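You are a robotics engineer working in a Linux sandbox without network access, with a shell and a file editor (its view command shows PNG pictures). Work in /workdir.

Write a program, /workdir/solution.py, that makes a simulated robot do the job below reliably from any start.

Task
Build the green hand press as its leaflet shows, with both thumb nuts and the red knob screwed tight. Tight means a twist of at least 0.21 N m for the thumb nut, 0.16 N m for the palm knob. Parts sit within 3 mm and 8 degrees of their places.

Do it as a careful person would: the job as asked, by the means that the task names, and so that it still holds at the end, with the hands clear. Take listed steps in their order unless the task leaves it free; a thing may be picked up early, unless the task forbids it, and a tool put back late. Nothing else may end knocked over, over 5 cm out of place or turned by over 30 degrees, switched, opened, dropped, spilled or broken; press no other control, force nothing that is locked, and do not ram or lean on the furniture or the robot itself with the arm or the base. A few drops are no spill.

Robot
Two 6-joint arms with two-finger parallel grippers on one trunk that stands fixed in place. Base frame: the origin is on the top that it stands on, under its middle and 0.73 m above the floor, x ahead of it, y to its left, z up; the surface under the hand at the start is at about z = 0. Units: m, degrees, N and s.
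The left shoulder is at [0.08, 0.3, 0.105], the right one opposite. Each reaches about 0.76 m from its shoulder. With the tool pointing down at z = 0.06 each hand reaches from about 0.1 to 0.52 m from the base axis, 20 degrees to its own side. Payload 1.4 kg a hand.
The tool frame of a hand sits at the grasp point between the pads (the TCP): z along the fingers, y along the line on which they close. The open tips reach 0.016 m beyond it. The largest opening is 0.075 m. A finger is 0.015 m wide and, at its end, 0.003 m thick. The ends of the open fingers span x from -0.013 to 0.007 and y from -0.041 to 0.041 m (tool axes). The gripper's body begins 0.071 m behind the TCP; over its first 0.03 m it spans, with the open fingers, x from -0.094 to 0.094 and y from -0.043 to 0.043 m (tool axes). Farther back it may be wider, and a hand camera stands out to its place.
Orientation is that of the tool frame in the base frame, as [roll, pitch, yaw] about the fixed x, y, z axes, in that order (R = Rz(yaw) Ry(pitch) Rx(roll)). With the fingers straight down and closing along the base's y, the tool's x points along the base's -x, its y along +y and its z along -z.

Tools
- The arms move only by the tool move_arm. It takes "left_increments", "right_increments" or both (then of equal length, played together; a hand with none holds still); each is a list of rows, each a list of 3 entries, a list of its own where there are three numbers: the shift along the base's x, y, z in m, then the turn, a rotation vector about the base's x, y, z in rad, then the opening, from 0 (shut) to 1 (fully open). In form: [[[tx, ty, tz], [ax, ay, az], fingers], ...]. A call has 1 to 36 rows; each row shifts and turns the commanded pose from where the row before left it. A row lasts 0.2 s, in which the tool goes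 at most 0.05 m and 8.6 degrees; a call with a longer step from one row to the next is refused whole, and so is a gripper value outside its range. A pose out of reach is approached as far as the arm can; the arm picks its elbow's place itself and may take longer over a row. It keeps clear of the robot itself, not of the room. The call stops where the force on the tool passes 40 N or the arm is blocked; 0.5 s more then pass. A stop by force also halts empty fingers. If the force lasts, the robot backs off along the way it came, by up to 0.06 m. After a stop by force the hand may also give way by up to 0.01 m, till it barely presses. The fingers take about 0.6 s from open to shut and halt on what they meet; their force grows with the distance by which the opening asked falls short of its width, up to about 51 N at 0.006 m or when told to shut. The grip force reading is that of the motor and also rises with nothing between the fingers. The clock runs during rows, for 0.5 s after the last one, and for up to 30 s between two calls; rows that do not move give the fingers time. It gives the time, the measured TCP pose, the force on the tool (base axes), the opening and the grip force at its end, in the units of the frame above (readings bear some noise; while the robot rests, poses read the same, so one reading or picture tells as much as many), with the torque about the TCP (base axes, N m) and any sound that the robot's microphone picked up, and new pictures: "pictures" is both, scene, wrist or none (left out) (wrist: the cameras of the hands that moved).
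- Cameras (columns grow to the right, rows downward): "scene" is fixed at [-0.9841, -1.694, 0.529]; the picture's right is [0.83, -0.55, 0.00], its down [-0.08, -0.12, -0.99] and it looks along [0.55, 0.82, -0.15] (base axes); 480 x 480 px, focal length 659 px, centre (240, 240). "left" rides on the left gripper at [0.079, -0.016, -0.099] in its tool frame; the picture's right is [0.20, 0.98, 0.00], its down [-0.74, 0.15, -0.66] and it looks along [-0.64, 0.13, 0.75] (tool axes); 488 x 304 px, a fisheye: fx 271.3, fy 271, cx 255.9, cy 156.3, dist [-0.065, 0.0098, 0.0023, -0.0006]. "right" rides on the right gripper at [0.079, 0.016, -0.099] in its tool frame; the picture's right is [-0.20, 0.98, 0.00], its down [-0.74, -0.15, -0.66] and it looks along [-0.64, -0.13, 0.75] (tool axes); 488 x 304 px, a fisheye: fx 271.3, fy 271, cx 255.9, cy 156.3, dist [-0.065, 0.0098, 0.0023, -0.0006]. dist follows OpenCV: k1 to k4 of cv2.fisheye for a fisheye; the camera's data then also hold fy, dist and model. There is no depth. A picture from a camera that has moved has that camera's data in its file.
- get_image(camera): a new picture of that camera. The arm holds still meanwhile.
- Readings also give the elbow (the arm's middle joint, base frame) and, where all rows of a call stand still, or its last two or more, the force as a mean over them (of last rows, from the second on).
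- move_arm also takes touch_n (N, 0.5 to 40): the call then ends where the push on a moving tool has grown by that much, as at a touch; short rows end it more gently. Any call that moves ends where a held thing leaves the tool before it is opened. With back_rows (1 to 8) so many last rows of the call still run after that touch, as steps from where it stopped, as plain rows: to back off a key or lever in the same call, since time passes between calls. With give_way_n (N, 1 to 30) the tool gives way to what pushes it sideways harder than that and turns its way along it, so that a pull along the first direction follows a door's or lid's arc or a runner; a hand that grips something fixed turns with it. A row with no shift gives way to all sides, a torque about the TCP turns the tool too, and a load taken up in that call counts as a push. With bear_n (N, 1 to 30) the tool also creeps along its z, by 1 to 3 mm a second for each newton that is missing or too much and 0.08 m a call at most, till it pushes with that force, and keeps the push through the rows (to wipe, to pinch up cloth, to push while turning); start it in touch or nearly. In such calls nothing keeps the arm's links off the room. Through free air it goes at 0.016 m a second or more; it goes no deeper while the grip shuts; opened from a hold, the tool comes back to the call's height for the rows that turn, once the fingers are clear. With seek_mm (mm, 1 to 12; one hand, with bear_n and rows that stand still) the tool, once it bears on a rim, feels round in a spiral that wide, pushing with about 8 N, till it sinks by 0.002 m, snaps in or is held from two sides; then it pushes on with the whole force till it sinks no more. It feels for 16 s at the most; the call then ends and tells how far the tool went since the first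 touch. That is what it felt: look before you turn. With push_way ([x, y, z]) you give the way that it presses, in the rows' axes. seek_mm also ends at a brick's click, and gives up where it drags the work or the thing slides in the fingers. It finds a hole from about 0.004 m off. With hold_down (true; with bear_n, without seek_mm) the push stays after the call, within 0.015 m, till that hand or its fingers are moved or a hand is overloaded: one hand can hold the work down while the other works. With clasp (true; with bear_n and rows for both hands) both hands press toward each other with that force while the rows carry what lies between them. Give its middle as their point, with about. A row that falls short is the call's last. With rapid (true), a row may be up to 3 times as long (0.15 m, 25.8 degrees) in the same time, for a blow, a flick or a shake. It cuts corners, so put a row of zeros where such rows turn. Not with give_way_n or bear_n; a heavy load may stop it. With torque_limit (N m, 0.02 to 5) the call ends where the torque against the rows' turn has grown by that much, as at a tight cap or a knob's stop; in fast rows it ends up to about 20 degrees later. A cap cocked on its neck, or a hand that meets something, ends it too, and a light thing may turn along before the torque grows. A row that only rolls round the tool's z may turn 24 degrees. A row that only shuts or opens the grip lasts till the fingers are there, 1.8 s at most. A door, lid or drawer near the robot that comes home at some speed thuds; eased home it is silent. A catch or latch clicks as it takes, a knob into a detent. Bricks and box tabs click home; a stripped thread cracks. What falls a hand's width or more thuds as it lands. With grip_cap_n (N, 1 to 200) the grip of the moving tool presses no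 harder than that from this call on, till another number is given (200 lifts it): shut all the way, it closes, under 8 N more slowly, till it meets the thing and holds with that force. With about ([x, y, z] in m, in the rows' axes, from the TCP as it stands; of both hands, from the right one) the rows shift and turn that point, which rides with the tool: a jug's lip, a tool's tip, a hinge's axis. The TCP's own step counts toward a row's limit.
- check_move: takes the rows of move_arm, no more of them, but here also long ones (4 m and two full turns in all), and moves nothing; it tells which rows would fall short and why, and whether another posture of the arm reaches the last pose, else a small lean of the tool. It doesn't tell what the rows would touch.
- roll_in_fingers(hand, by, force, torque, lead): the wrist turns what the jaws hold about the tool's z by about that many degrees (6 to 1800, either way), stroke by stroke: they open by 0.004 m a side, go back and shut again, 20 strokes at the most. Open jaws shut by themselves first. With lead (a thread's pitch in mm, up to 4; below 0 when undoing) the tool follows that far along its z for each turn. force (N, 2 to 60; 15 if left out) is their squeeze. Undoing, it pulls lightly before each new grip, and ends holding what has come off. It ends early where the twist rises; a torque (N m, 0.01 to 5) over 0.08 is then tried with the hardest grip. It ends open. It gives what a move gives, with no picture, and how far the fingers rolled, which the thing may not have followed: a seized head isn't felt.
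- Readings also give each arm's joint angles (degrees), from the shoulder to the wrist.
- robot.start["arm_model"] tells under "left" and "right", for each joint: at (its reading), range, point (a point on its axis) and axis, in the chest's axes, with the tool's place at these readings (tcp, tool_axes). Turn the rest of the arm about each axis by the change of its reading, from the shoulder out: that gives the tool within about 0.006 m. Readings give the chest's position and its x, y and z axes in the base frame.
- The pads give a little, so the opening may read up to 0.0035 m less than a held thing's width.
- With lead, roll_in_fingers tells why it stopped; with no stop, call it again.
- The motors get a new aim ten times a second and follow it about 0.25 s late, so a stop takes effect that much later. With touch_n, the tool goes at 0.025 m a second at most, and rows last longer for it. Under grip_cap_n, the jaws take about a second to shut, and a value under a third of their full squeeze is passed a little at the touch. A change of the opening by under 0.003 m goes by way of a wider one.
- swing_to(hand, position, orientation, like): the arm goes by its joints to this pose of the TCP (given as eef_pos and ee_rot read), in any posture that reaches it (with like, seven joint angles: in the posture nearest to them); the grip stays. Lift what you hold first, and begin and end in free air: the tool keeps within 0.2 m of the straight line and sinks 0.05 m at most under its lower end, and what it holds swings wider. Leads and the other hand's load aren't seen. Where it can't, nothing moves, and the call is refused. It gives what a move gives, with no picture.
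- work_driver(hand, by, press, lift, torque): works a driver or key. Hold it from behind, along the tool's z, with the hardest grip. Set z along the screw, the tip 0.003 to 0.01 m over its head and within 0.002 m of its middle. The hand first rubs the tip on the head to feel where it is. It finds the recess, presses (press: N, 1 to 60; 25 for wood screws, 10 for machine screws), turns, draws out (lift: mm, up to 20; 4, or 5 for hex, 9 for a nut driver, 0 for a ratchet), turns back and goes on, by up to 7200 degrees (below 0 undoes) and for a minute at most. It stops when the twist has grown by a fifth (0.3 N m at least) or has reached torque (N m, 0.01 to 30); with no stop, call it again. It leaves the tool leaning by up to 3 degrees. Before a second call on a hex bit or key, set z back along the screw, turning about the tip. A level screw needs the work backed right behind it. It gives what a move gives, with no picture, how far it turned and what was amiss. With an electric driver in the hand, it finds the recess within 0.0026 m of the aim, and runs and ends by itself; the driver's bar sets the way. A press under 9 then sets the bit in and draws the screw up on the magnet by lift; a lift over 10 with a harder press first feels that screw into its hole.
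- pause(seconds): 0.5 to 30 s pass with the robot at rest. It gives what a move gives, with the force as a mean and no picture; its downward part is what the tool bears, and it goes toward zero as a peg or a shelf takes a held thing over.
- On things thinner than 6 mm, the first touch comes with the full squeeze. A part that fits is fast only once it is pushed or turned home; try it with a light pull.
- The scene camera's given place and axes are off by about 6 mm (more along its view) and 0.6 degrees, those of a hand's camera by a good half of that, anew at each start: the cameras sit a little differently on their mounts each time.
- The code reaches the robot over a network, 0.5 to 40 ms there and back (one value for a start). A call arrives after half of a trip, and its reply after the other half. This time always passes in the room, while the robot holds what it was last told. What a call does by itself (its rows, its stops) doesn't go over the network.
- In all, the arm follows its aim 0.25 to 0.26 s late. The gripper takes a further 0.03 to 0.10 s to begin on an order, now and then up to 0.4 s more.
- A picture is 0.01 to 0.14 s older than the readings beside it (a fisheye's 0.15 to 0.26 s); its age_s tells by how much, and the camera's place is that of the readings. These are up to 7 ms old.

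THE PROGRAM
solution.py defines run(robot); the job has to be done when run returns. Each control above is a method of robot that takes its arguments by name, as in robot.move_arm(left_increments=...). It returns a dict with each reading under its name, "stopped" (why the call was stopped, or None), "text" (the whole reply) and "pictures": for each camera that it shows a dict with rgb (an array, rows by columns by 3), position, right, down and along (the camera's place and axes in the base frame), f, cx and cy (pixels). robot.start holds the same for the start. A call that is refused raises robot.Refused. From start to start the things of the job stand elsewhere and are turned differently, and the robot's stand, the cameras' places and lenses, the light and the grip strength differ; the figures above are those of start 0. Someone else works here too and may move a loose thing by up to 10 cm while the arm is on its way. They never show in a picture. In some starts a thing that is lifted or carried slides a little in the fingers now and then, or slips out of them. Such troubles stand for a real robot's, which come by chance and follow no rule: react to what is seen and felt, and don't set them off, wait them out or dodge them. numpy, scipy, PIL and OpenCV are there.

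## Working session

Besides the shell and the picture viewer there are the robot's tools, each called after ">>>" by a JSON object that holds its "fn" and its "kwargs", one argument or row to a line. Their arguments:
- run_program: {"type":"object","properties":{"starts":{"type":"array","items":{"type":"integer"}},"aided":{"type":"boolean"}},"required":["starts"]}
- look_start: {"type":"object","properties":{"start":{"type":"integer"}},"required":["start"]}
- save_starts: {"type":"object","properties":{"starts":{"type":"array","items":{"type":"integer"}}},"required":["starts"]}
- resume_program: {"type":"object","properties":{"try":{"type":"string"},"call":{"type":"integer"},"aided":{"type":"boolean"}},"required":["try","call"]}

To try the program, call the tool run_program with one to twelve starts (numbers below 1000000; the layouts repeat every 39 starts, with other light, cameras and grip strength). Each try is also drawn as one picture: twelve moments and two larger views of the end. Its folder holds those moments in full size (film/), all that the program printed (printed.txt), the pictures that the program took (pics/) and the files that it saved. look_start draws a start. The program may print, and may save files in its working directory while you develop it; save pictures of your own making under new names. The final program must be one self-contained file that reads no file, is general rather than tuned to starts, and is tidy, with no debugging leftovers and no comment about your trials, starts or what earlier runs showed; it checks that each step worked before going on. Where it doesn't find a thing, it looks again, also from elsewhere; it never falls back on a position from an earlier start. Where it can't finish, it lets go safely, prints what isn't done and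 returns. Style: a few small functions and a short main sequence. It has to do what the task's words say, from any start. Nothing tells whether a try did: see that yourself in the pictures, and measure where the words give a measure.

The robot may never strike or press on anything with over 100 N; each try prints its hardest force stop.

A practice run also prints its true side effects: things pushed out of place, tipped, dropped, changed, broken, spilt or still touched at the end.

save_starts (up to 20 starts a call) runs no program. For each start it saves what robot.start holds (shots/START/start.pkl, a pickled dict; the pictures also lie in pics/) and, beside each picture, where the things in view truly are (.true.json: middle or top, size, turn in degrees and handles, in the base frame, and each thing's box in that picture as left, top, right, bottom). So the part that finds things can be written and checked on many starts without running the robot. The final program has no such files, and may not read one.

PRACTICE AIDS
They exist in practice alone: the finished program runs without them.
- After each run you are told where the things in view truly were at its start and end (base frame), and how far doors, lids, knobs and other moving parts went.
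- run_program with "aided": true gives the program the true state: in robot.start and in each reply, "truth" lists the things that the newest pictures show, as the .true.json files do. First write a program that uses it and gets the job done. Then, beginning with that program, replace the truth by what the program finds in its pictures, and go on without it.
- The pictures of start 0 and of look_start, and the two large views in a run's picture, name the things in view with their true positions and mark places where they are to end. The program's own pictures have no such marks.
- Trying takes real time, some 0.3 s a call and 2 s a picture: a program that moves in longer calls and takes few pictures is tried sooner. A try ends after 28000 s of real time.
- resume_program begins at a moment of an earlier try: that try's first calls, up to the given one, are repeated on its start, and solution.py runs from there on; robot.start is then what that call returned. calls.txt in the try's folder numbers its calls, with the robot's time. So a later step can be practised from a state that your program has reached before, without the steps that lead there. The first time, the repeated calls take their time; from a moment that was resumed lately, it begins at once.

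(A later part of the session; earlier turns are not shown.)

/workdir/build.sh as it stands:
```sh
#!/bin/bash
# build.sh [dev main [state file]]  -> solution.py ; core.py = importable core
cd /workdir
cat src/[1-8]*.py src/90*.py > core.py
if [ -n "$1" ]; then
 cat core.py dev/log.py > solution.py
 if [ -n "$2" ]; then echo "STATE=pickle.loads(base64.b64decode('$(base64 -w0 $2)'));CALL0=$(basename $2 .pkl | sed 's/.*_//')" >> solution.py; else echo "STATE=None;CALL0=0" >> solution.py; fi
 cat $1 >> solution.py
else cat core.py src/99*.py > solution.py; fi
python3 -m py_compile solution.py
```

```bash
cd /workdir; cat src/80_work.py src/85_fit.py src/90_main.py src/99_run.py
```

```text
# ---------------------------------------------------------------- picking up and putting down

def locate(view, part, reach):
    """Corrects a loose part's pose by one picture, if it lies within reach of where it was seen."""
    others, found = view.arm.room.bodies(part), []
    for kind in (SPRING, FALLEN) if part.kind.name == SPRING.name else [part.kind]:
        size = reach + norm(kind.points[:, :2], axis=1).max() + 20
        for _, pose in candidates(kind, [view], part.pose[:2, 3] + [[-size], [size]], 0.45, others, 0.5)[:3]:
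            spread, moved = [6, 6, 3.5, .008, .008, .001 if kind.round else .08], norm((pose - part.pose)[:2, 3])
            match = fit(view, kind.solids, nearest_turn(pose, part.pose, kind.round), spread, [view.hand] + others)
            if match.quality > 0.3 and moved < reach:
                found.append((match.quality - 0.002 * moved, kind, nearest_turn(match.pose, part.pose, kind.round)))
    if not found:
        raise Trouble(f'the {part.kind.name} is not where it was seen')
    _, part.kind, part.pose = max(found, key=lambda f: f[0])


def inspect(arm, part):
    """Takes a closer look at a part and at the table round it."""
    view = lookout(arm, apply(part.pose, part.kind.points), 1, near=200)
    locate(view, part, 130)
    arm.room.chart([view])


def approach(arm, part, above):
    """Comes down to the posture above the part, looking on the way; tells whether it still lies as expected."""
    kind, points, descent = part.kind, apply(part.pose, part.kind.points), arm.climb(above)[::-1]
    sees = in_view(arm, descent, points, 4).mean(1) > 0.6

    def unchanged():
        return part.kind is kind and norm(apply(part.pose, kind.points) - points, axis=1).max() < 12

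    if not sees[0]:
        inspect(arm, part)
    if unchanged():
        arm.travel(descent[0])
    if unchanged() and sees[0]:
        locate(arm.look(), part, 130)
    if unchanged():
        arm.pass_along(descent)
    if unchanged() and sees[-1]:
        locate(arm.look(), part, 40)
    return unchanged()


def reach_for(arm, kind, goal):
    """Lowers the open fingers round a part."""
    arm.settle(at(z=kind.hover - 24) @ goal, within=1.5)
    stop = arm.straight(goal, stride=6) or arm.send([at(*0.8 * (goal - arm.tool)[:3, 3].clip(-4, 4)) @ arm.aim] * 2)
    if stop or (arm.tool - goal)[2, 3] > 4:
        let_go(arm, kind, kind.hover)
        raise Trouble(f'the hand did not get down to the {kind.name}')


def squared(kind, held):
    """A part's pose in the hand, once the pads have turned it parallel to them and moved it between them."""
    up = held[:3, 2]
    held = frame(turn(np.cross(up, unit(up * [1, 0, 1]))), PINCH) @ at(*-PINCH) @ held
    return at(y=-(held @ at(z=kind.pinch))[1, 3]) @ held


def pick(arm, part, grip):
    kind = part.kind
    reach_for(arm, kind, part.pose @ grip)
    held = squared(kind, inv(arm.tool) @ part.pose)
    held = nearest_turn(held, np.eye(4), True) if kind.round else held
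    arm.grip(0, grip_cap_n=200)
    if not kind.width - 5 < arm.gap < kind.width + 2:
        let_go(arm, kind, kind.hover)
        raise Trouble(f'the fingers did not close on the {kind.name}')
    arm.load = Part(SPRING, held @ LYING) if kind is FALLEN else Part(kind, held)
    arm.room.loose.remove(part)
    arm.straight(at(z=kind.hover) @ part.pose @ grip, stride=10)


def let_go(arm, kind, rise):
    """Opens the fingers and lifts them clear."""
    arm.load = None
    arm.open_for(kind)
    arm.straight(at(z=rise) @ arm.tool, stride=10)


def put_down(arm):
    """Sets what the hand holds on a free spot of the table."""
    kind, grips = arm.load.kind, inv(arm.load.pose)[None]
    spots = turned(free_spot(arm, None), True)
    spare, postures = rate(arm, kind, spots, grips, kind.hover)
    best = (spare[0] - 3 * abs(postures[0, :, 5])).argmax()
    descent = arm.climb(postures[0, best])[::-1]
    arm.travel(descent[0])
    arm.pass_along(descent)
    arm.straight(at(z=8) @ spots[best] @ grips[0], stride=12)
    arm.straight(at(z=-5) @ spots[best] @ grips[0], stride=2, touch_n=5)
    arm.room.loose.append(Part(kind, spots[best]))
    let_go(arm, kind, kind.hover)


def pass_over(arm, part):
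    """Has the other arm set a part where both arms reach it; tells whether that arm could reach it."""
    helper = arm.room.arms[1]
    arm.travel(TUCKED)
    if choose_grip(helper, part)[0] < -3:
        return False
    if helper.chain is helper.as_read:
        get_bearings(helper, [])
    helper.open_for(part.kind)
    for _ in range(3):
        _, grip, above, _ = choose_grip(helper, part)
        if approach(helper, part, above):
            pick(helper, part, grip)
            put_down(helper)
            break
    helper.travel(TUCKED)
    return True


def fetch(arm, step):
    """Picks up a part for the step, in a grip that serves to fit it."""
    inspected = []
    arm.open_for(step.kind)
    for _ in range(8):
        options = [(*choose_grip(arm, part, step), part) for part in arm.room.loose if part.kind.name == step.kind.name]
        if not options:
            raise Trouble(f'no {step.kind.name} was found')
        merit, grip, above, direct, part = max(options, key=lambda o: o[0] + 20 * o[3])
        if merit < 2 and part not in inspected:
            inspect(arm, part)
            inspected.append(part)
        elif merit < -3 and pass_over(arm, part):
            continue
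        elif merit < -10:
            raise Trouble(f'the {step.kind.name} is out of reach')
        elif approach(arm, part, above):
            pick(arm, part, grip)
            if direct:
                return
            put_down(arm)
    raise Trouble(f'no good grip on the {step.kind.name}')


# ---------------------------------------------------------------- fitting a part to the press

def fit_press(view, covers):
    """The base's pose by one picture, in which the covers hide some of the press."""
    solids, rounds = view.arm.room.press()
    return fit(view, solids, view.arm.room.built[0].pose, [4, 4, 3, .008, .008, .01], [view.hand] + covers + rounds).pose


def fit_load(view, load):
    """Where the held part is: about where it was, unless the picture shows clearly that it has slid in the fingers."""
    covers = [view.hand] + [part.body for part in view.arm.room.built]
    firm, loose = [2, 2, 2, .03, .03, .03], [5, 5, 5, .1, .1, .1]
    if load.kind.round:
        firm, loose = [2, 0.5, 2, .001, .001, .001], [5, 0.5, 5, .01, .15, .001]
    stayed = fit(view, load.kind.solids, view.tool @ load.pose, firm, covers)
    slides = [(0, 0, 0)] + list(product((-6, 6), (-4, 4), (-0.1, 0.1))) * int(stayed.quality < 0.62)
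    slid = max((fit(view, load.kind.solids, view.tool @ frame(turn([0, tilt, 0]), (x, 0, z)) @ load.pose, loose, covers, 1)
                for x, z, tilt in slides), key=lambda f: f.quality)
    return slid.pose if slid.quality > stayed.quality + 0.12 else stayed.pose


def sight(arm, step):
    """Measures the held part and the press in one picture; returns the part's home."""
    view = arm.look()
    held = fit_load(view, arm.load)
    arm.load.pose = inv(view.tool) @ held
    return nearest_turn(seat_of(step, fit_press(view, [(step.kind.solids, held)])), held, step.kind.round)


def offset(arm, home):
    """Where the held part is from its home."""
    return (arm.tool @ arm.load.pose - home)[:3, 3]


def line_up(arm, step, home, height, aside):
    """Brings the held part's underside to this height, a little aside of its home; returns that home as last seen."""
    for _ in range(3):
        arm.settle(at(*aside) @ home @ at(z=height - step.z) @ inv(arm.load.pose), arm.load.pose[:3, 3], 0.9)
        home = sight(arm, step)
        if norm((offset(arm, home) - aside)[:2]) < 1.2:
            break
    return home


def lower(arm, step, home, height, **options):
    """Lowers the held part's underside to this height; returns the height that it reaches."""
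    arm.straight(home @ at(z=height - step.z) @ inv(arm.load.pose), arm.load.pose[:3, 3], **options)
    return offset(arm, home)[2] + step.z


def next_aside(misses):
    """Where a hole most likely is, from where it was seen, given the places where it was not."""
    spots = grid([(-6, -6), (6.1, 6.1)], 0, 0.25)
    chance = np.exp(-norm(spots, axis=-1) / 1.2)
    for miss in misses:
        chance *= 1 - 0.85 * np.exp(-(norm((spots - miss)[..., :2], axis=-1) / 1.4) ** 4)
    return spots.reshape(-1, 3)[cv2.GaussianBlur(chance, (0, 0), 3).argmax()]


def pass_gate(arm, step, home, gate):
    """Lowers the held part past a place where it can catch; if it does, tries again a little aside.

    A part that has caught is at a known height, which tells how far off the camera is along its line of sight.
    A screwed part goes in only a short way, so it is first made to catch.
    """
    misses, drifts, through = [], [], gate - 5.2
    for attempt in range(20):
        probing = step.twist > 0 and attempt == 0
        aside = next_aside(misses) + (np.median(drifts, 0) if drifts else 5 * probing * arm.tool[:3, 1])
        home = line_up(arm, step, home, gate + 3, aside)
        if lower(arm, step, at(*aside) @ home, gate - 4, stride=2) < gate - 1 or step.twist:
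            lower(arm, step, at(*aside) @ home, gate - 8, stride=2)
        seen = offset(arm, sight(arm, step))
        if seen[2] + step.z < through and not probing:
            return at(*aside) @ home
        ray = (arm.tool @ arm.load.pose - arm.view.pose)[:3, 3]
        drifts.append(ray / ray[2] * np.clip(seen[2] + step.z - gate, -5, 4))
        misses.append(seen - drifts[-1])
        through = gate + np.median(drifts, 0)[2] - 2.8
        lower(arm, step, at(*aside) @ home, gate + 6)
    raise Trouble(f'the {step.kind.name} did not go on')


def put_on(arm, step):
    """Slides the held part down to its home, or stands it on the start of its thread."""
    (spare,), (postures,) = rate_seat(arm, step, inv(arm.load.pose)[None])
    arm.travel(postures[(spare - 2 * abs(postures[:, 5])).argmax()])
    home = sight(arm, step)
    for gate in step.gates:
        home = pass_gate(arm, step, home, gate)
    for _ in range(3 * (gate > step.z + 12 and not step.twist)):
        reached = lower(arm, step, home, step.z - 3, stride=4, touch_n=15)
        if reached < step.z + 7:
            break
        home = pass_gate(arm, step, home, reached)
    let_go(arm, step.kind, rise_of(step) + 10)


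def on_press(view, step, play):
    """The step's home by this picture, if it shows the part there or at most play above; else None."""
    kind, built = step.kind, [part.body for part in view.arm.room.built]
    home = seat_of(step, fit_press(view, [(kind.solids, seat_of(step, built[0][1]) @ at(z=play / 2))]))
    spread = [1, 1, 4, .01, .01, .001 if kind.round else .01]
    found = max((fit(view, kind.solids, home @ at(z=z), spread, [view.hand] + built) for z in range(0, play, 4)),
                key=lambda f: f.quality)
    shown = (view.mask([(kind.solids[:1], found.pose)]) > 0) & (view.mask([view.hand]) == 0)
    coloured = view.colours[kind.colour][shown].sum() / (shown.sum() + 1)
    if found.quality > 0.4 and coloured > 0.3 and norm((found.pose - home)[:3, 3]) < play:
        return home


# ---------------------------------------------------------------- screwing

HOLD = 3                # how much higher than its grip at home the fingers take a screwed part
TWIST_DOUBT = 0.27      # N m that the joints' friction may add to the reading


def longest_stroke(arm, step):
    """The grip in which the hand can turn the part farthest, the posture to start from, and that angle in degrees."""
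    grips, dislike = holds(step.kind)
    seats = turned(seat_of(step, arm.room.built[0].pose) @ at(z=HOLD), True)
    spare, postures = rate(arm, step.kind, seats, grips, 4)
    good = (spare > min(spare.max() - 3, 4)) & (abs(postures[..., 5]) < 108 * DEG)
    runs = np.cumprod([np.roll(good, k, 1) for k in range(22)], axis=0).sum(0)
    i, j = np.unravel_index((runs - 5 * dislike[:, None] - abs(postures[..., 5])).argmax(), runs.shape)
    return grips[i], postures[i, j], 10 * (runs[i, j] - 1)


class Screwing:
    """A part that stands on its thread, and the hand that turns it. Angles are degrees, clockwise."""

    def __init__(self, arm, step):
        self.arm, self.kind = arm, step.kind
        self.grip, posture, self.stroke = longest_stroke(arm, step)
        arm.room.loose.append(Part(step.kind, seat_of(step, arm.room.built[0].pose) @ at(z=8)))
        arm.open_for(step.kind)
        arm.travel(arm.solve(at(z=38) @ arm.chain.tool(posture), posture)[0])
        arm.room.loose.pop()
        home = on_press(arm.look(), step, 13)
        if home is None:
            raise Trouble(f'the {step.kind.name} is not on its thread')
        self.axis = nearest_turn(home @ at(z=HOLD), arm.chain.tool(posture) @ inv(self.grip), True)
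        reach_for(arm, step.kind, self.axis @ self.grip)
        arm.settle(self.axis @ self.grip, within=1)

    def swivel(self, angle, press=0, **options):
        pose = inv(self.axis) @ self.arm.tool @ inv(self.grip)
        now = (70 - np.arctan2(pose[1, 0], pose[0, 0]) / DEG) % 360 - 70, pose[2, 3]
        goals = [self.axis @ at(z=z, yaw=-a * DEG) @ self.grip for a, z in np.linspace(now, (angle, -press), 25)]
        return self.arm.follow(self.arm.solve(np.array(goals))[0], **options)

    def take_hold(self, force):
        self.arm.open_for(self.kind)
        self.swivel(0, stride=120, rapid=True)
        self.arm.grip(0, grip_cap_n=force)
        if abs(self.arm.gap - self.kind.width) > 5:
            raise Trouble(f'the fingers did not close on the {self.kind.name}')

    def run_down(self):
        """One quick stroke with a light grip; tells whether it met resistance."""
        self.take_hold(22)
        return self.swivel(self.stroke, press=2.5, stride=120, rapid=True, torque_limit=0.13)

    def tighten(self, twist):
        """Turns on in small steps with the hardest grip; tells whether the twist was reached."""
        self.take_hold(200)
        for angle in range(2, 60, 2):
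            if self.swivel(angle, stride=40) or (angle > 20 and self.arm.torque[2] < 0.1):
                return False
            if self.arm.torque[2] > twist + TWIST_DOUBT:
                return True


def screw_down(arm, step):
    screwing = Screwing(arm, step)
    for turns in np.arange(0, 10, screwing.stroke / 360):
        if (screwing.run_down() or turns > 7) and screwing.tighten(step.twist):
            return let_go(arm, step.kind, 38)
    raise Trouble(f'the {step.kind.name} did not get tight')


# ---------------------------------------------------------------- the job

def back_off(arm):
    """Lifts the hand clear of the press, and sets down what it holds."""
    room = arm.room
    if not arm.load and arm.gap > arm.opening + 5:
        arm.grip(min(arm.gap + 2 * SPARE, 75))
    if room.built and distance([room.built[0].body], arm.tool[:3, 3] * [1, 1, 0]) < 10:
        lowest = (arm.tool @ arm.load.pose)[2, 3] if arm.load else arm.tool[2, 3] - 16
        goal = at(z=max((180 if len(room.built) > 4 else 135) - lowest, 0)) @ arm.tool
        if arm.straight(goal, stride=4, touch_n=15) and arm.load:
            let_go(arm, arm.load.kind, (goal - arm.tool)[2, 3])
    if arm.load:
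        put_down(arm)


def retire(arms):
    for arm in arms[::-1]:
        back_off(arm)
        arm.travel(TUCKED)


def take_stock(arm, step):
    """After a mishap, looks whether the step's part is on the press; if not, where all loose things lie now."""
    room = arm.room
    retire(room.arms)
    points = apply(seat_of(step, room.built[0].pose), step.kind.points)
    for swing in (-112, -20), (20, 112):
        if on_press(lookout(arm, points, 1, swing, 170), step, 13 if step.twist else 4) is not None:
            return True
    find_parts(arm, [], LEAFLET[len(room.built) - 1:])
    return False


def survey(arm):
    for _ in range(3):
        try:
            views, arm.room.built = [], []
            get_bearings(arm, views)
            return find_parts(arm, views, LEAFLET)
        except Trouble as trouble:
            print(trouble)
    raise Trouble('the table could not be surveyed')


def do_step(arm, step):
    for attempt in range(8):
        try:
            if not (attempt and take_stock(arm, step)):
                fetch(arm, step)
                put_on(arm, step)
            if step.twist:
                screw_down(arm, step)
            if on_press(arm.look(), step, 4) is None:
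                raise Trouble(f'the {step.kind.name} is not seen at its home')
            return arm.room.built.append(Part(step.kind, seat_of(step, arm.room.built[0].pose)))
        except Trouble as trouble:
            print(trouble)
    raise Trouble(f'the {step.kind.name} could not be fitted')


def run(robot):
    room = Room()
    left, right = Arm(robot, 'left', room), Arm(robot, 'right', room)
    try:
        right.pass_along(joint_line(right.q, TUCKED))
        survey(left)
        for step in LEAFLET:
            do_step(left, step)
    except (Trouble, robot.Refused) as trouble:
        print(f'{trouble}; not done:', ', '.join(step.kind.name for step in LEAFLET[len(room.built[1:]):]))
    try:
        retire(room.arms)
    except (Trouble, robot.Refused) as trouble:
        print(f'{trouble}; the hands may not be clear')
```

```bash
cd /workdir; cat dev/log.py dev/m2.py; cat mock.py; cat lg.sh; cat dv2.py; cat show.py
```

```text
# ---- dev logging
import pickle,io,base64,time,traceback
LOG=[];FITS=[];LAST=[];EV=[];_print=print
np.set_printoptions(precision=2,suppress=True,linewidth=200)
def sh(M): return np.r_[M[:3,3],Rotation.from_matrix(M[:3,:3]).as_euler('xyz',degrees=True)]
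def say(*a): _print(f'[{len(LOG)-1}]',*a,file=TXT)
TXT=open('dev.txt','w',buffering=1)
class Rec:
    def __init__(s,robot): s.r=robot;s.start=robot.start;s.Refused=robot.Refused;s.tag='';LOG.append(dict(tag='start',call='start',k={},o=robot.start))
    def __getattr__(s,name):
        def f(**k):
            o=getattr(s.r,name)(**k);LOG.append(dict(tag=s.tag,call=name,k=k,o=o))
            if o.get('stopped'): say('   stopped:',name,o['stopped'][:150])
            snd=[l for l in o.get('text','').split('\n') if 'sound' in l or 'hear' in l]
            if snd: say('   ',snd)
            return o
        return f
KINDS=[BASE,DIE,FALLEN,SPRING,RAM,COLLAR,BRIDGE,NUT,KNOB]
_fit=fit
def fit(view,solids,pose,spread,covers=(),tries=3):
    f=_fit(view,solids,pose,spread,covers,tries);k=[k for k in KINDS if k.solids is solids] or [BASE]*(len(solids)>8)
    if k:
        say('  fit',k[0].name,f'q{f.quality:.2f} n{f.size:.0f}','moved',sh(inv(pose)@f.pose));LAST.append((k[0].name,f.quality,f.size,f.pose,f.view.pose,np.array(spread)))
        e=visible_edges(view.lens,solids,f.M,[(o,inv(view.pose)@N,1.5) for o,N in covers])
        FITS.append((max(i for i,l in enumerate(LOG) if l['call'] in('get_image','start')),k[0].name,f.quality,view.lens.project(apply(f.M,e[0]))))
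    return f
def traced(name,show=lambda r,*a:''):
    g=globals()[name]
    def f(*a,**k):
        if name in('pick','put_down','let_go','take_stock','pass_over','retire','inspect'): say(name,*[x.kind.name for x in a if hasattr(x,'kind')],last('clock'))
        r=g(*a,**k);t=show(r,*a)
        if t: say(' ->',name,t)
        return r
    globals()[name]=f
def pitch_of(g): return round(np.arctan2(-g[2,0],-g[2,2])/DEG)
def checkpoint(room,name):
    st=dict(built=[(p.kind.name,p.pose) for p in room.built],loose=[('fallen' if p.kind is FALLEN else p.kind.name,p.pose) for p in room.loose],bare=np.packbits(room.bare),floor=room.floor,
      arms=[dict(side=a.side,chain=a.chain.__dict__,as_read=a.as_read.__dict__,load=a.load and (a.load.kind.name,a.load.pose),**{k:getattr(a,k) for k in('q','limits','aim','mount','given_mount','opening','table_hue','gap')}) for a in room.arms])
    pickle.dump(st,open(f'state_{name}_{len(LOG)-1+CALL0}.pkl','wb'))
def restore(robot,st):
    K={k.name:k for k in KINDS};K['fallen']=FALLEN;room=Room();room.floor=st['floor']
    room.built,room.loose=[[Part(K[n],p) for n,p in st[k]] for k in('built','loose')]
    room.bare=np.unpackbits(st['bare'])[:room.bare.size].reshape(room.bare.shape)>0;room.chart([])
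    for d in st['arms']:
        a=Arm.__new__(Arm);a.__dict__.update(d);a.chain,a.as_read=Chain.__new__(Chain),Chain.__new__(Chain);a.chain.__dict__.update(d['chain']);a.as_read.__dict__.update(d['as_read']);a.robot,a.room=robot,room
        for c in(a.chain,a.as_read): c.__dict__.setdefault('give',0)
        if (a.chain.home==a.as_read.home).all(): a.chain=a.as_read
        if robot: a.note(robot.start)
        a.load=d['load'] and Part(K[d['load'][0]],d['load'][1]);room.arms.append(a)
    room.arms[0].look()
    return room
def save():
    pickle.dump(LOG,open('log.pkl','wb'));pickle.dump(EV,open('ev.pkl','wb'));pickle.dump(FITS,open('fits.pkl','wb'))

def print(*a,**k): say('PRINT',*a);_print(f'[{len(LOG)-1}]',*[str(x)[:110] for x in a],**k)
NAMES={'die':'brass die','ram':'press ram','bridge':'press bridge','spring':'return spring','collar':'stop collar','thumb nut':'thumb nut','knob':'palm knob'}
def true_near(kind,pose):
    t=next((l['o']['truth'] for l in LOG[::-1] if l['o'].get('truth') is not None),[]);t=t['things'] if isinstance(t,dict) else t
    t=[(np.array(x['centre'])*1000,x['yaw'],x['tilt']) for x in t if x['name']==NAMES[kind.name]]
    return min(t,key=lambda x:norm(x[0]-pose[:3,3])) if t else None
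def last(k): return next(l['o'][k] for l in LOG[::-1] if k in l['o'])
def event(tag,arm,step,home,**k):
    pose=arm.tool@arm.load.pose;t=true_near(step.kind,pose)
    EV.append(dict(tag=tag,i=len(LOG)-1,step=LEAFLET.index(step),home=home,pose=pose,tool=arm.tool,true=t,force=arm.force,fits=LAST[-3:],clock=last('clock'),**k))
    return f"{sh(inv(home)@pose)+[0,0,step.z,0,0,0]} F {arm.force} true {t} t{last('clock')}"
traced('choose_grip',lambda r,arm,part,step=0:f'{part.kind.name} {part.pose[:2,3]} merit {r[0]:.1f} pitch {pitch_of(r[1])} at {r[1][:3,3]} q {r[2]/DEG} direct {r[3]}')
traced('calibrate',lambda r,arm,ff,bf,*a:f'{(arm.as_read.home-arm.chain.home)/DEG} {sh(r)}\n{np.array([sh(inv(r)@f.pose) for f in bf])}' if len(bf)>5 else '')
traced('find_parts',lambda r,arm,*a:f'wall {arm.room.wall} '+' '.join(f'{"FALLEN" if p.kind is FALLEN else p.kind.name}{p.pose[:2,3]}' for p in arm.room.loose))
traced('locate',lambda r,view,part,reach:f'{"FALLEN "*(part.kind is FALLEN)}{sh(part.pose)} true {true_near(part.kind,part.pose)}')
traced('sight',lambda r,arm,step:event('sight',arm,step,r)+f' in hand {sh(arm.load.pose)} gap {arm.gap:.1f}')
traced('lower',lambda r,arm,step,home,h:f'to {h:.0f} '+event('lower',arm,step,home,h=h,short=r))
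traced('next_aside',lambda r,m:f'{len(m)} {r}')
traced('pass_gate',lambda r,arm,step,home,gate:f'{step.kind.name} {gate}')
def mtraced(c,name,show):
    g=getattr(c,name)
    def f(s,*a,**k):
        r=g(s,*a,**k);t=show(r,s,*a)
        if t: say(' ->',name,t)
        return r
    setattr(c,name,f)
def where(s):
    p=inv(s.axis)@s.arm.tool@inv(s.grip);return np.r_[p[:3,3],(70-np.arctan2(p[1,0],p[0,0])/DEG)%360-70]
mtraced(Screwing,'swivel',lambda r,s,d:d and f"to {d}: {where(s)} F {s.arm.force} T {s.arm.torque} g {s.arm.gap:.1f}/{last('left_finger_force')} t{last('clock')}")
mtraced(Screwing,'take_hold',lambda r,s,d:f"{d}: {where(s)} F {s.arm.force} T {s.arm.torque} g {s.arm.gap:.1f}/{last('left_finger_force')}")
_note=Arm.note
def note(s,o): s.force=np.array(o[s.side+'_force']);return _note(s,o)
Arm.note=note
traced('on_press',lambda r,view,step,play:f"{step.kind.name} {r is not None and r[:3,3]} true {true_near(step.kind,seat_of(step,view.arm.room.built[0].pose))} t{last('clock')}")
traced('longest_stroke',lambda r,*a:f'pitch {pitch_of(r[0])} {r[1]/DEG} {r[2]}')
for n in('pick','put_down','let_go','lookout','take_stock','pass_over','retire','inspect'): traced(n)
_settle=Arm.settle
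def settle(s,goal,tip=PINCH,*a,**k):
    n=len(LOG);r=_settle(s,goal,tip,*a,**k);say('    settle',len(LOG)-n,'left',(apply(s.tool,tip[None])-apply(goal,tip[None]))[0],turn_of(s.tool@inv(goal))/DEG,'F',s.force)
    return r
Arm.settle=settle

def run(robot):
    robot=Rec(robot)
    try:
        if STATE: room=restore(robot,STATE);left,right=room.arms
        else:
            room=Room();left,right=Arm(robot,'left',room),Arm(robot,'right',room)
            right.follow(joint_line(right.q,TUCKED))
            survey(left);checkpoint(room,0)
        for i in range(len(room.built)-1,10):
            do_step(left,LEAFLET[i]);checkpoint(room,i+1)
        retire(room.arms)
    except Exception: traceback.print_exc(limit=-2)
    finally: save();print('built',len(room.built)-1,'cpu',time.process_time())
# kinematic dry run of the planner on synthetic rooms
import sys,json,time
from dv2 import *
import core
from core import *
K={NAMES[k.name]:k for k in(DIE,SPRING,RAM,COLLAR,BRIDGE,NUT,KNOB)}
OUT=[]
def send(s,aims,**o):
    for a in aims: s.q=s.posture_for(a)
    s.aim=aims[-1];s.gap=s.opening or s.width;s.torque=[0,0,1]
def open_for(s,k): s.width=k.width;s.grip(k.width+12)
Arm.send=send;Arm.look=lambda s:s;Arm.open_for=open_for
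core.locate=lambda v,p,r:p.pose
core.inspect=lambda a,p:OUT.append('i')
_iv=core.in_view
core.in_view=lambda arm,q,p,b:(r:=_iv(arm,q,p,b),OUT.append('blind') if r[-1].mean()<=.6 else 0)[0]
core.sight=lambda arm,step:nearest_turn(seat_of(step,arm.room.built[0].pose),arm.tool@arm.load.pose,step.kind.round)
def pass_gate(arm,step,home,gate): lower(arm,step,home,gate-6);return home
core.pass_gate=pass_gate
core.on_press=lambda arm,step,play:seat_of(step,arm.room.built[0].pose)
Screwing.run_down=lambda s:OUT.append(f'stroke{s.stroke}/{pitch_of(s.grip)}') or True
Screwing.tighten=lambda s,t:True
def bearings(arm,v): arm.chain=arm.as_read.corrected(rng.normal(size=6)*np.array([.2,.2,.2,2.2,1.5,3])*DEG,np.zeros(3))
core.get_bearings=bearings
def pitch_of(g): return round(np.arctan2(-g[2,0],-g[2,2])/DEG)
_cg=core.choose_grip
def cg(arm,part,step=None):
    r=_cg(arm,part,step);part.last=r;return r
core.choose_grip=cg
_pick=core.pick
def pk(arm,part,grip): OUT.append(f"{arm.side[0].upper() if arm.side=='right' else ''}{part.kind.name[-4:]}{part.last[0]:.0f}/{pitch_of(grip)}{'r' if abs(grip[2,1])>.1 else ''}{'' if part.last[3] else '>'}");_pick(arm,part,grip)
core.pick=pk
def make(s):
    global rng
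    rng=np.random.default_rng(s+SEED);st=pickle.load(open(f'shots/{s}/start.pkl','rb'));th={}
    for f in glob.glob(f'shots/{s}/pics/*.true.json'):
        for x in json.load(open(f))['things']: th[(x['name'],tuple(x['centre']))]=x
    class F: start=st
    room=Room();left,right=Arm(F,'left',room),Arm(F,'right',room);bearings(left,0)
    d=np.array([x['centre'] for x in th.values() if x['name']=='separator drum'][0])*1000;base=at(d[0]-106,d[1]+442,0,np.pi/2);room.built=[Part(BASE,base)]
    free=room.cells[...,1]<d[1]+754;P=lambda x:at(*np.array(x['centre'][:2])*1000,0,x['yaw']*DEG)
    if not any(x['name']=='hand press leaflet' for x in th.values()): th[0]=dict(name='leaflet',centre=[(d[0]+170)/1000,(d[1]+442)/1000],yaw=-90,size=[.42,.193,0])
    for x in th.values():
        if x['name'] in K: room.loose.append(Part(K[x['name']],P(x)))
        else:
            l=apply(inv(P(x)),room.cells);free&=~((abs(l[...,:2])<np.array(x['size'][:2])*500+5).all(-1))
            if 'leaflet' in x['name']: free&=~((abs(l[...,0])<215)&(l[...,1]>0))
    free&=room.cells[...,0]<720;room.keep_off(free);room.floor=15;right.q=TUCKED.copy();right.aim=right.as_read.tool(right.q)
    return room
SEED=int(os.environ.get('SEED',0))
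if __name__=='__main__':
  for s in map(int,sys.argv[1:]):
    room=make(s);left=room.arms[0];OUT.clear();t=time.time()
    for step in LEAFLET:
        try:
            fetch(left,step);put_on(left,step)
            if step.twist: screw_down(left,step)
        except Trouble as e:
            OUT.append(f'!!{e}{[p.pose[:2,3].round() for p in room.loose if p.kind is step.kind]}');left.load=None;left.q=TUCKED.copy();left.aim=left.as_read.tool(left.q)
            if 'no good' in str(e) or 'reach' in str(e): room.loose.remove([p for p in room.loose if p.kind is step.kind][0])
        room.built.append(Part(step.kind,seat_of(step,room.built[0].pose)))
    print(s,' '.join(OUT),f'{time.time()-t:.0f}s',flush=True)
#!/bin/bash
# lg.sh run 'exclude regex' [width]
grep -v "$2" /workdir/runs/$1/dev.txt | sed 's/array//g; s/np.float[0-9]*//g; s/  */ /g; s/\[ /[/g; s/\. *\]/]/g; s/\.,/,/g; s/-> //; s/[()]//g; s/stopped: move_arm stopped in//; s/; the commanded.*//' | cut -c1-${3:-150}
import pickle,cv2,numpy as np
from mont import mont
np.set_printoptions(precision=2,suppress=True,linewidth=200)
def load(r): return pickle.load(open(f'/workdir/runs/{r}/log.pkl','rb'))
def pics(L,side='left'): return [(i,e['o']['pictures'][side]) for i,e in enumerate(L) if side in (e['o'].get('pictures') or {})]
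import glob,core
class Fake:
    def __init__(s,L): s.start=L[0]['o']
SURV=['008_start0','008_start6']+[f'009_start{k}' for k in(3,5,7,9,12,13,20,21,24,34)]
def views(L,arm=None,side='left'):
    arm=arm or core.Arm(Fake(L),side,core.Room());V=[]
    for i,e in enumerate(L):
        if side+'_eef_pos' in e['o']: arm.note(e['o'])
        if side in (e['o'].get('pictures') or {}):
            v=core.View(arm,e['o']['pictures'][side]);v.i=i;v.tag=e['tag'];v.truth=e['o'].get('truth');V.append(v)
    return arm,V
def truth(L):
    th={}
    for e in L:
        t=e['o'].get('truth') or []
        for x in (t['things'] if isinstance(t,dict) else t): th[(x['name'],tuple(x['centre']))]=x
    return list(th.values())
def ortho(v,z=0,res=2,x=(0,700),y=(-300,850)):
    X,Y=np.meshgrid(np.arange(x[1],x[0],-res),np.arange(y[1],y[0],-res),indexing='ij')
    uv=v.lens.project(core.apply(core.inv(v.pose),np.stack([X,Y,X*0+z],-1).astype(float))).astype(np.float32)
    return cv2.remap(v.rgb,uv,None,cv2.INTER_LINEAR)
def draw(f,solids=None,covers=(),z=4,pad=12,crop=True,M=None):
    v=f.view;M=f.M if M is None else M
    e=core.visible_edges(v.lens,solids,M,[(o,core.inv(v.pose)@N,1.5) for o,N in covers]);uv=v.lens.project(core.apply(M,e[0]))
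    im=cv2.resize(cv2.convertScaleAbs(v.rgb[:,:,::-1],alpha=1.3),None,fx=z,fy=z,interpolation=cv2.INTER_CUBIC)
    for p in uv: cv2.circle(im,tuple(((p+.5)*z*16-8).astype(int)),16,(255,0,255),-1,cv2.LINE_AA,4)
    if not crop or not len(uv): return im
    a=np.maximum(uv.min(0)-pad,0).astype(int)*z;b=(uv.max(0)+pad).astype(int)*z
    return im[a[1]:b[1],a[0]:b[0]]
def sh(M):
    return np.r_[M[:3,3],core.Rotation.from_matrix(M[:3,:3]).as_euler('xyz',degrees=True)]
NAMES={'die':'brass die','ram':'press ram','bridge':'press bridge','spring':'return spring','collar':'stop collar','thumb nut':'thumb nut','knob':'palm knob'}
PAL=dict(table=(40,70,110),green=(0,200,0),blue=(255,0,0),yellow=(0,255,255),red=(0,0,255),steel=(200,200,200),black=(120,0,120))
def classes(v):
    im=np.zeros_like(v.rgb)
    for k,c in PAL.items(): im[v.colours[k]&v.colours['usable']]=c
    return im
import base64,os
def state(run,k=0):
    """room from a checkpoint (offline)"""
    src=open('/workdir/dev/log.py').read();g=dict(vars(core));
    exec(src[src.index('KINDS='):src.index('_fit=fit')]+src[src.index('def restore'):src.index('def save')].replace('room.arms[0].look()',''),g)
    return g['restore'](None,pickle.load(open(glob.glob(f'/workdir/runs/{run}/state_{k}_*.pkl')[0],'rb')))
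def view_at(L,i,arm):
    for e in L[:i+1]:
        if arm.side+'_eef_pos' in e['o']: arm.note(e['o'])
    return core.View(arm,L[i]['o']['pictures'][arm.side])
def things(e):
    t=e['o'].get('truth') or []
    return t['things'] if isinstance(t,dict) else t
# show.py run [name filter] [first last]  -> tmp/a.png of fits
import sys
from dv2 import *
r=sys.argv[1];L=load(r);F=pickle.load(open(f'runs/{r}/fits.pkl','rb'))
lo,hi=int(sys.argv[2]),int(sys.argv[3]);z=float(sys.argv[4]) if len(sys.argv)>4 else 2;cols=int(sys.argv[5]) if len(sys.argv)>5 else 3
ims=[];lab=[]
for i,e in enumerate(L):
    if lo<=i<=hi and e['call']=='get_image':
        p=list(e['o']['pictures'].values())[0];im=cv2.resize(cv2.convertScaleAbs(p['rgb'][:,:,::-1],alpha=1.25),None,fx=z,fy=z,interpolation=cv2.INTER_CUBIC)
        fs={f[1]:f for f in sorted(F,key=lambda f:f[2]) if f[0]==i}
        for k,f in enumerate(fs.values()):
            for u in f[3]: cv2.circle(im,tuple(((u+.5)*z*16-8).astype(int)),12,[(255,0,255),(255,255,0),(0,0,255)][k%3],-1,cv2.LINE_AA,4)
        if z>1.2: im=im[:int(230*z),int(130*z):int(390*z)]
        ims.append(im);lab.append(f'{i} '+' '.join(f'{f[1]} {f[2]:.2f}' for f in fs.values()))
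mont(ims,'tmp/a.png',cols,1,lab)
```

```bash
cd /workdir; export OMP_NUM_THREADS=1; ./build.sh dev/m2.py; (timeout 500 python3 mock.py 0 18 > tmp/m_a.txt 2>&1 &) ; timeout 500 python3 mock.py 5 20; sleep 5; cat tmp/m_a.txt
```

```text
5 die7/20 ring9/-5r ring9/-5 blind i ram12/45 llar6/0 llar6/0 idge12/5  nut7/0 stroke210/0  nut12/35>  nut7/0 stroke210/0 knob12/5 stroke210/0 50s
20 die12/-5r> die7/20 ring9/-5 ring9/-5 ram12/0 llar6/0 llar6/0 i Ridge12/0> idge12/0  nut7/0 stroke210/0  nut7/0 stroke210/0 knob12/-5 stroke210/0 61s
0 die12/-15> die7/20 ring9/-5 ring9/-5 ram12/5 llar6/0 llar6/0 i idge12/35  nut7/0 stroke210/0  nut7/0 stroke210/0 knob12/5 stroke210/0 50s
18 die7/20 ring9/-5 i blind i ring1/55> ring8/15 ram12/5 llar6/0 llar6/0 idge11/-5  nut7/0 stroke210/0  nut7/0 stroke210/0 knob12/10 stroke210/0 50s
```

>>> {"fn": "run_program", "kwargs": {
  "starts": [18,20,5,4],
  "aided": true
}}

```text
start 18: the program ran to its end; ended at 1479 s after 823 calls; force stops 0; side effects: none; picture: runs/031_start18/film.png
truly, at the start (base frame, m): brass die middle [0.254, 0.162, 0.008], turned 124.0 degrees; press ram middle [0.435, 0.324, 0.045], turned 162.0 degrees; press bridge middle [0.422, 0.161, 0.006], turned -101.0 degrees; return spring middle [0.348, 0.487, 0.025], turned 133.0 degrees; stop collar middle [0.483, 0.211, 0.006], turned -28.0 degrees; return spring middle [0.167, 0.261, 0.025], turned -52.0 degrees; stop collar middle [0.33, 0.364, 0.006], turned 45.0 degrees; thumb nut middle [0.164, -0.027, 0.007], turned -117.0 degrees; thumb nut middle [0.244, 0.284, 0.007], turned 153.0 degrees; palm knob middle [0.262, 0.376, 0.015], turned 55.0 degrees; separator drum middle [0.455, -0.254, 0.031], turned -86.0 degrees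; orange rotor middle [0.273, -0.262, 0.013], turned -70.0 degrees; rotor nut middle [0.243, -0.357, 0.007], turned 90.0 degrees; catch cup middle [0.468, -0.482, 0.028], turned 90.0 degrees; hand press leaflet middle [0.63, 0.19, 0.133], turned -91.0 degrees; gate rest middle [0.238, -0.452, 0.007], turned 0.0 degrees
truly, at the end (base frame, m): brass die middle [0.348, 0.188, 0.026], turned 90.0 degrees; press ram middle [0.348, 0.188, 0.103], turned 90.0 degrees; press bridge middle [0.347, 0.189, 0.102], turned 90.0 degrees; return spring middle [0.347, 0.243, 0.043], turned 62.0 degrees; stop collar middle [0.348, 0.133, 0.088], turned 13.0 degrees; return spring middle [0.348, 0.132, 0.043], turned -21.0 degrees; thumb nut middle [0.348, 0.243, 0.114], turned -66.0 degrees; thumb nut middle [0.348, 0.133, 0.114], turned 59.0 degrees; palm knob middle [0.348, 0.188, 0.15], turned 14.0 degrees; orange rotor middle [0.273, -0.262, 0.013], turned -70.0 degrees; rotor nut middle [0.243, -0.357, 0.007], turned 90.0 degrees; gate rest middle [0.238, -0.452, 0.007], turned 0.0 degrees; separator drum middle [0.455, -0.254, 0.031], turned -86.0 degrees; catch cup middle [0.468, -0.482, 0.028], turned 90.0 degrees; feed hopper middle [0.398, -0.587, 0.023], turned 90.0 degrees; hand press leaflet middle [0.63, 0.19, 0.133], turned -91.0 degrees
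[539] the thumb nut is not where it was seen
[823] built 10 cpu 158.996111682

start 20: the program ran to its end; ended at 1718 s after 977 calls; force stops 0; side effects: none; picture: runs/031_start20/film.png
truly, at the start (base frame, m): brass die middle [0.149, 0.213, 0.008], turned -91.0 degrees; press ram middle [0.238, 0.331, 0.045], turned 105.0 degrees; press bridge middle [0.431, -0.168, 0.006], turned 23.0 degrees; return spring middle [0.318, 0.008, 0.025], turned 15.0 degrees; stop collar middle [0.363, 0.149, 0.006], turned 37.0 degrees; return spring middle [0.23, 0.228, 0.025], turned -140.0 degrees; stop collar middle [0.211, 0.092, 0.006], turned 137.0 degrees; thumb nut middle [0.437, 0.195, 0.007], turned -93.0 degrees; thumb nut middle [0.327, 0.239, 0.007], turned 113.0 degrees; palm knob middle [0.219, 0.149, 0.015], turned 4.0 degrees; separator drum middle [0.405, -0.304, 0.031], turned -86.0 degrees; orange rotor middle [0.223, -0.312, 0.013], turned -70.0 degrees; hand press leaflet middle [0.582, 0.138, 0.133], turned -90.0 degrees; spring separator leaflet middle [0.582, -0.472, 0.133], turned -90.0 degrees; catch cup middle [0.418, -0.532, 0.028], turned 90.0 degrees; rotor nut middle [0.193, -0.407, 0.007], turned 90.0 degrees
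truly, at the end (base frame, m): brass die middle [0.298, 0.138, 0.026], turned -90.0 degrees; press ram middle [0.298, 0.138, 0.103], turned 90.0 degrees; press bridge middle [0.298, 0.139, 0.102], turned 90.0 degrees; return spring middle [0.298, 0.084, 0.043], turned 106.0 degrees; thumb nut middle [0.298, 0.083, 0.114], turned -77.0 degrees; thumb nut middle [0.298, 0.193, 0.114], turned -19.0 degrees; palm knob middle [0.298, 0.138, 0.15], turned 5.0 degrees; orange rotor middle [0.223, -0.312, 0.013], turned -70.0 degrees; separator drum middle [0.405, -0.304, 0.031], turned -86.0 degrees; rotor nut middle [0.193, -0.407, 0.007], turned 90.0 degrees; gate rest middle [0.188, -0.502, 0.007], turned 0.0 degrees; catch cup middle [0.418, -0.532, 0.028], turned 90.0 degrees; hand press leaflet middle [0.582, 0.138, 0.133], turned -90.0 degrees; spring separator leaflet middle [0.582, -0.472, 0.133], turned -90.0 degrees; feed hopper middle [0.348, -0.637, 0.023], turned 90.0 degrees
[96] the die slipped out of the fingers
[354] the collar is not where it was seen
[469] the bridge is not where it was seen
[977] built 10 cpu 216.603666827

start 5: the program ran to its end; ended at 1321 s after 744 calls; force stops 0; side effects: none; picture: runs/031_start5/film.png
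truly, at the start (base frame, m): brass die middle [0.267, -0.069, 0.008], turned -153.0 degrees; press ram middle [0.531, 0.391, 0.045], turned -180.0 degrees; press bridge middle [0.185, 0.184, 0.006], turned -173.0 degrees; return spring middle [0.36, 0.413, 0.025], turned 36.0 degrees; stop collar middle [0.436, 0.017, 0.006], turned -60.0 degrees; return spring middle [0.3, 0.355, 0.025], turned -60.0 degrees; stop collar middle [0.375, 0.233, 0.006], turned -48.0 degrees; thumb nut middle [0.37, -0.206, 0.007], turned 92.0 degrees; thumb nut middle [0.414, 0.081, 0.007], turned 23.0 degrees; palm knob middle [0.276, 0.296, 0.015], turned 47.0 degrees; separator drum middle [0.455, -0.304, 0.031], turned -86.0 degrees; orange rotor middle [0.273, -0.312, 0.013], turned -70.0 degrees; rotor nut middle [0.243, -0.407, 0.007], turned 90.0 degrees; catch cup middle [0.468, -0.532, 0.028], turned 90.0 degrees; hand press leaflet middle [0.608, 0.112, 0.133], turned -85.0 degrees; spring separator leaflet middle [0.632, -0.472, 0.133], turned -90.0 degrees
truly, at the end (base frame, m): brass die middle [0.348, 0.138, 0.026], turned 90.0 degrees; press ram middle [0.348, 0.138, 0.103], turned 90.0 degrees; press bridge middle [0.348, 0.138, 0.102], turned 90.0 degrees; return spring middle [0.347, 0.083, 0.043], turned -30.0 degrees; stop collar middle [0.348, 0.084, 0.088], turned -163.0 degrees; thumb nut middle [0.372, -0.215, 0.007], turned 96.0 degrees; thumb nut middle [0.348, 0.083, 0.114], turned -121.0 degrees; palm knob middle [0.276, 0.296, 0.015], turned 47.0 degrees; separator drum middle [0.455, -0.304, 0.031], turned -86.0 degrees; orange rotor middle [0.273, -0.312, 0.013], turned -70.0 degrees; rotor nut middle [0.243, -0.407, 0.007], turned 90.0 degrees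; gate rest middle [0.238, -0.502, 0.007], turned 0.0 degrees; catch cup middle [0.468, -0.532, 0.028], turned 90.0 degrees; spring separator leaflet middle [0.632, -0.472, 0.133], turned -90.0 degrees; hand press leaflet middle [0.608, 0.112, 0.133], turned -85.0 degrees; feed hopper middle [0.398, -0.637, 0.023], turned 90.0 degrees
[501] the thumb nut is not seen at its home
[537] the thumb nut is not where it was seen
[540] the arm was stopped on its way: left hand out of reach, approached as far as the arm can
[571] the thumb nut is not where it was seen
[610] the thumb nut is not where it was seen
[644] the thumb nut is not where it was seen
[678] the thumb nut is not where it was seen
[718] the thumb nut slipped out of the fingers
[744] the thumb nut is not where it was seen
Traceback (most recent call last):
  File "solution.py", line 1514, in run
    do_step(left,LEAFLET[i]);checkpoint(room,i+1)
    ~~~~~~~^^^^^^^^^^^^^^^^^
  File "solution.py", line 1406, in do_step
    raise Trouble(f'the {step.kind.name} could not be fitted')
<run_path>.Trouble: the thumb nut could not be fitted
[744] built 8 cpu 146.627561103

start 4: the program ran to its end; ended at 1562 s after 884 calls; force stops 0; side effects: none; picture: runs/031_start4/film.png
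truly, at the start (base frame, m): brass die middle [0.263, 0.08, 0.008], turned -10.0 degrees; press ram middle [0.41, 0.471, 0.045], turned 48.0 degrees; press bridge middle [0.476, 0.142, 0.006], turned -82.0 degrees; return spring middle [0.161, 0.296, 0.025], turned -48.0 degrees; stop collar middle [0.23, 0.195, 0.006], turned -1.0 degrees; return spring middle [0.413, 0.22, 0.025], turned -68.0 degrees; stop collar middle [0.323, 0.492, 0.006], turned -2.0 degrees; thumb nut middle [0.443, 0.276, 0.007], turned 99.0 degrees; thumb nut middle [0.209, 0.433, 0.007], turned 50.0 degrees; palm knob middle [0.252, 0.292, 0.015], turned 120.0 degrees; catch cup middle [0.468, -0.382, 0.028], turned 90.0 degrees; separator drum middle [0.455, -0.154, 0.031], turned -86.0 degrees; rotor nut middle [0.243, -0.257, 0.007], turned 90.0 degrees; gate rest middle [0.238, -0.352, 0.007], turned 0.0 degrees; feed hopper middle [0.398, -0.487, 0.023], turned 90.0 degrees; orange rotor middle [0.273, -0.162, 0.013], turned -70.0 degrees
truly, at the end (base frame, m): brass die middle [0.348, 0.288, 0.026], turned -90.0 degrees; press ram middle [0.348, 0.288, 0.103], turned 90.0 degrees; press bridge middle [0.348, 0.288, 0.102], turned -90.0 degrees; return spring middle [0.348, 0.343, 0.043], turned -167.0 degrees; return spring middle [0.348, 0.233, 0.043], turned -131.0 degrees; stop collar middle [0.348, 0.233, 0.088], turned -40.0 degrees; thumb nut middle [0.348, 0.233, 0.114], turned 1.0 degrees; thumb nut middle [0.348, 0.343, 0.114], turned 0.0 degrees; palm knob middle [0.348, 0.288, 0.15], turned -166.0 degrees; rotor nut middle [0.243, -0.257, 0.007], turned 90.0 degrees; gate rest middle [0.238, -0.352, 0.007], turned 0.0 degrees; orange rotor middle [0.273, -0.162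, 0.013], turned -70.0 degrees; catch cup middle [0.468, -0.382, 0.028], turned 90.0 degrees; feed hopper middle [0.398, -0.487, 0.023], turned 90.0 degrees; separator drum middle [0.455, -0.154, 0.031], turned -86.0 degrees; spring separator leaflet middle [0.632, -0.322, 0.133], turned -90.0 degrees
[54] the die is not where it was seen
[184] no spring was found
[501] the thumb nut slipped out of the fingers
[884] built 10 cpu 189.331947139
```

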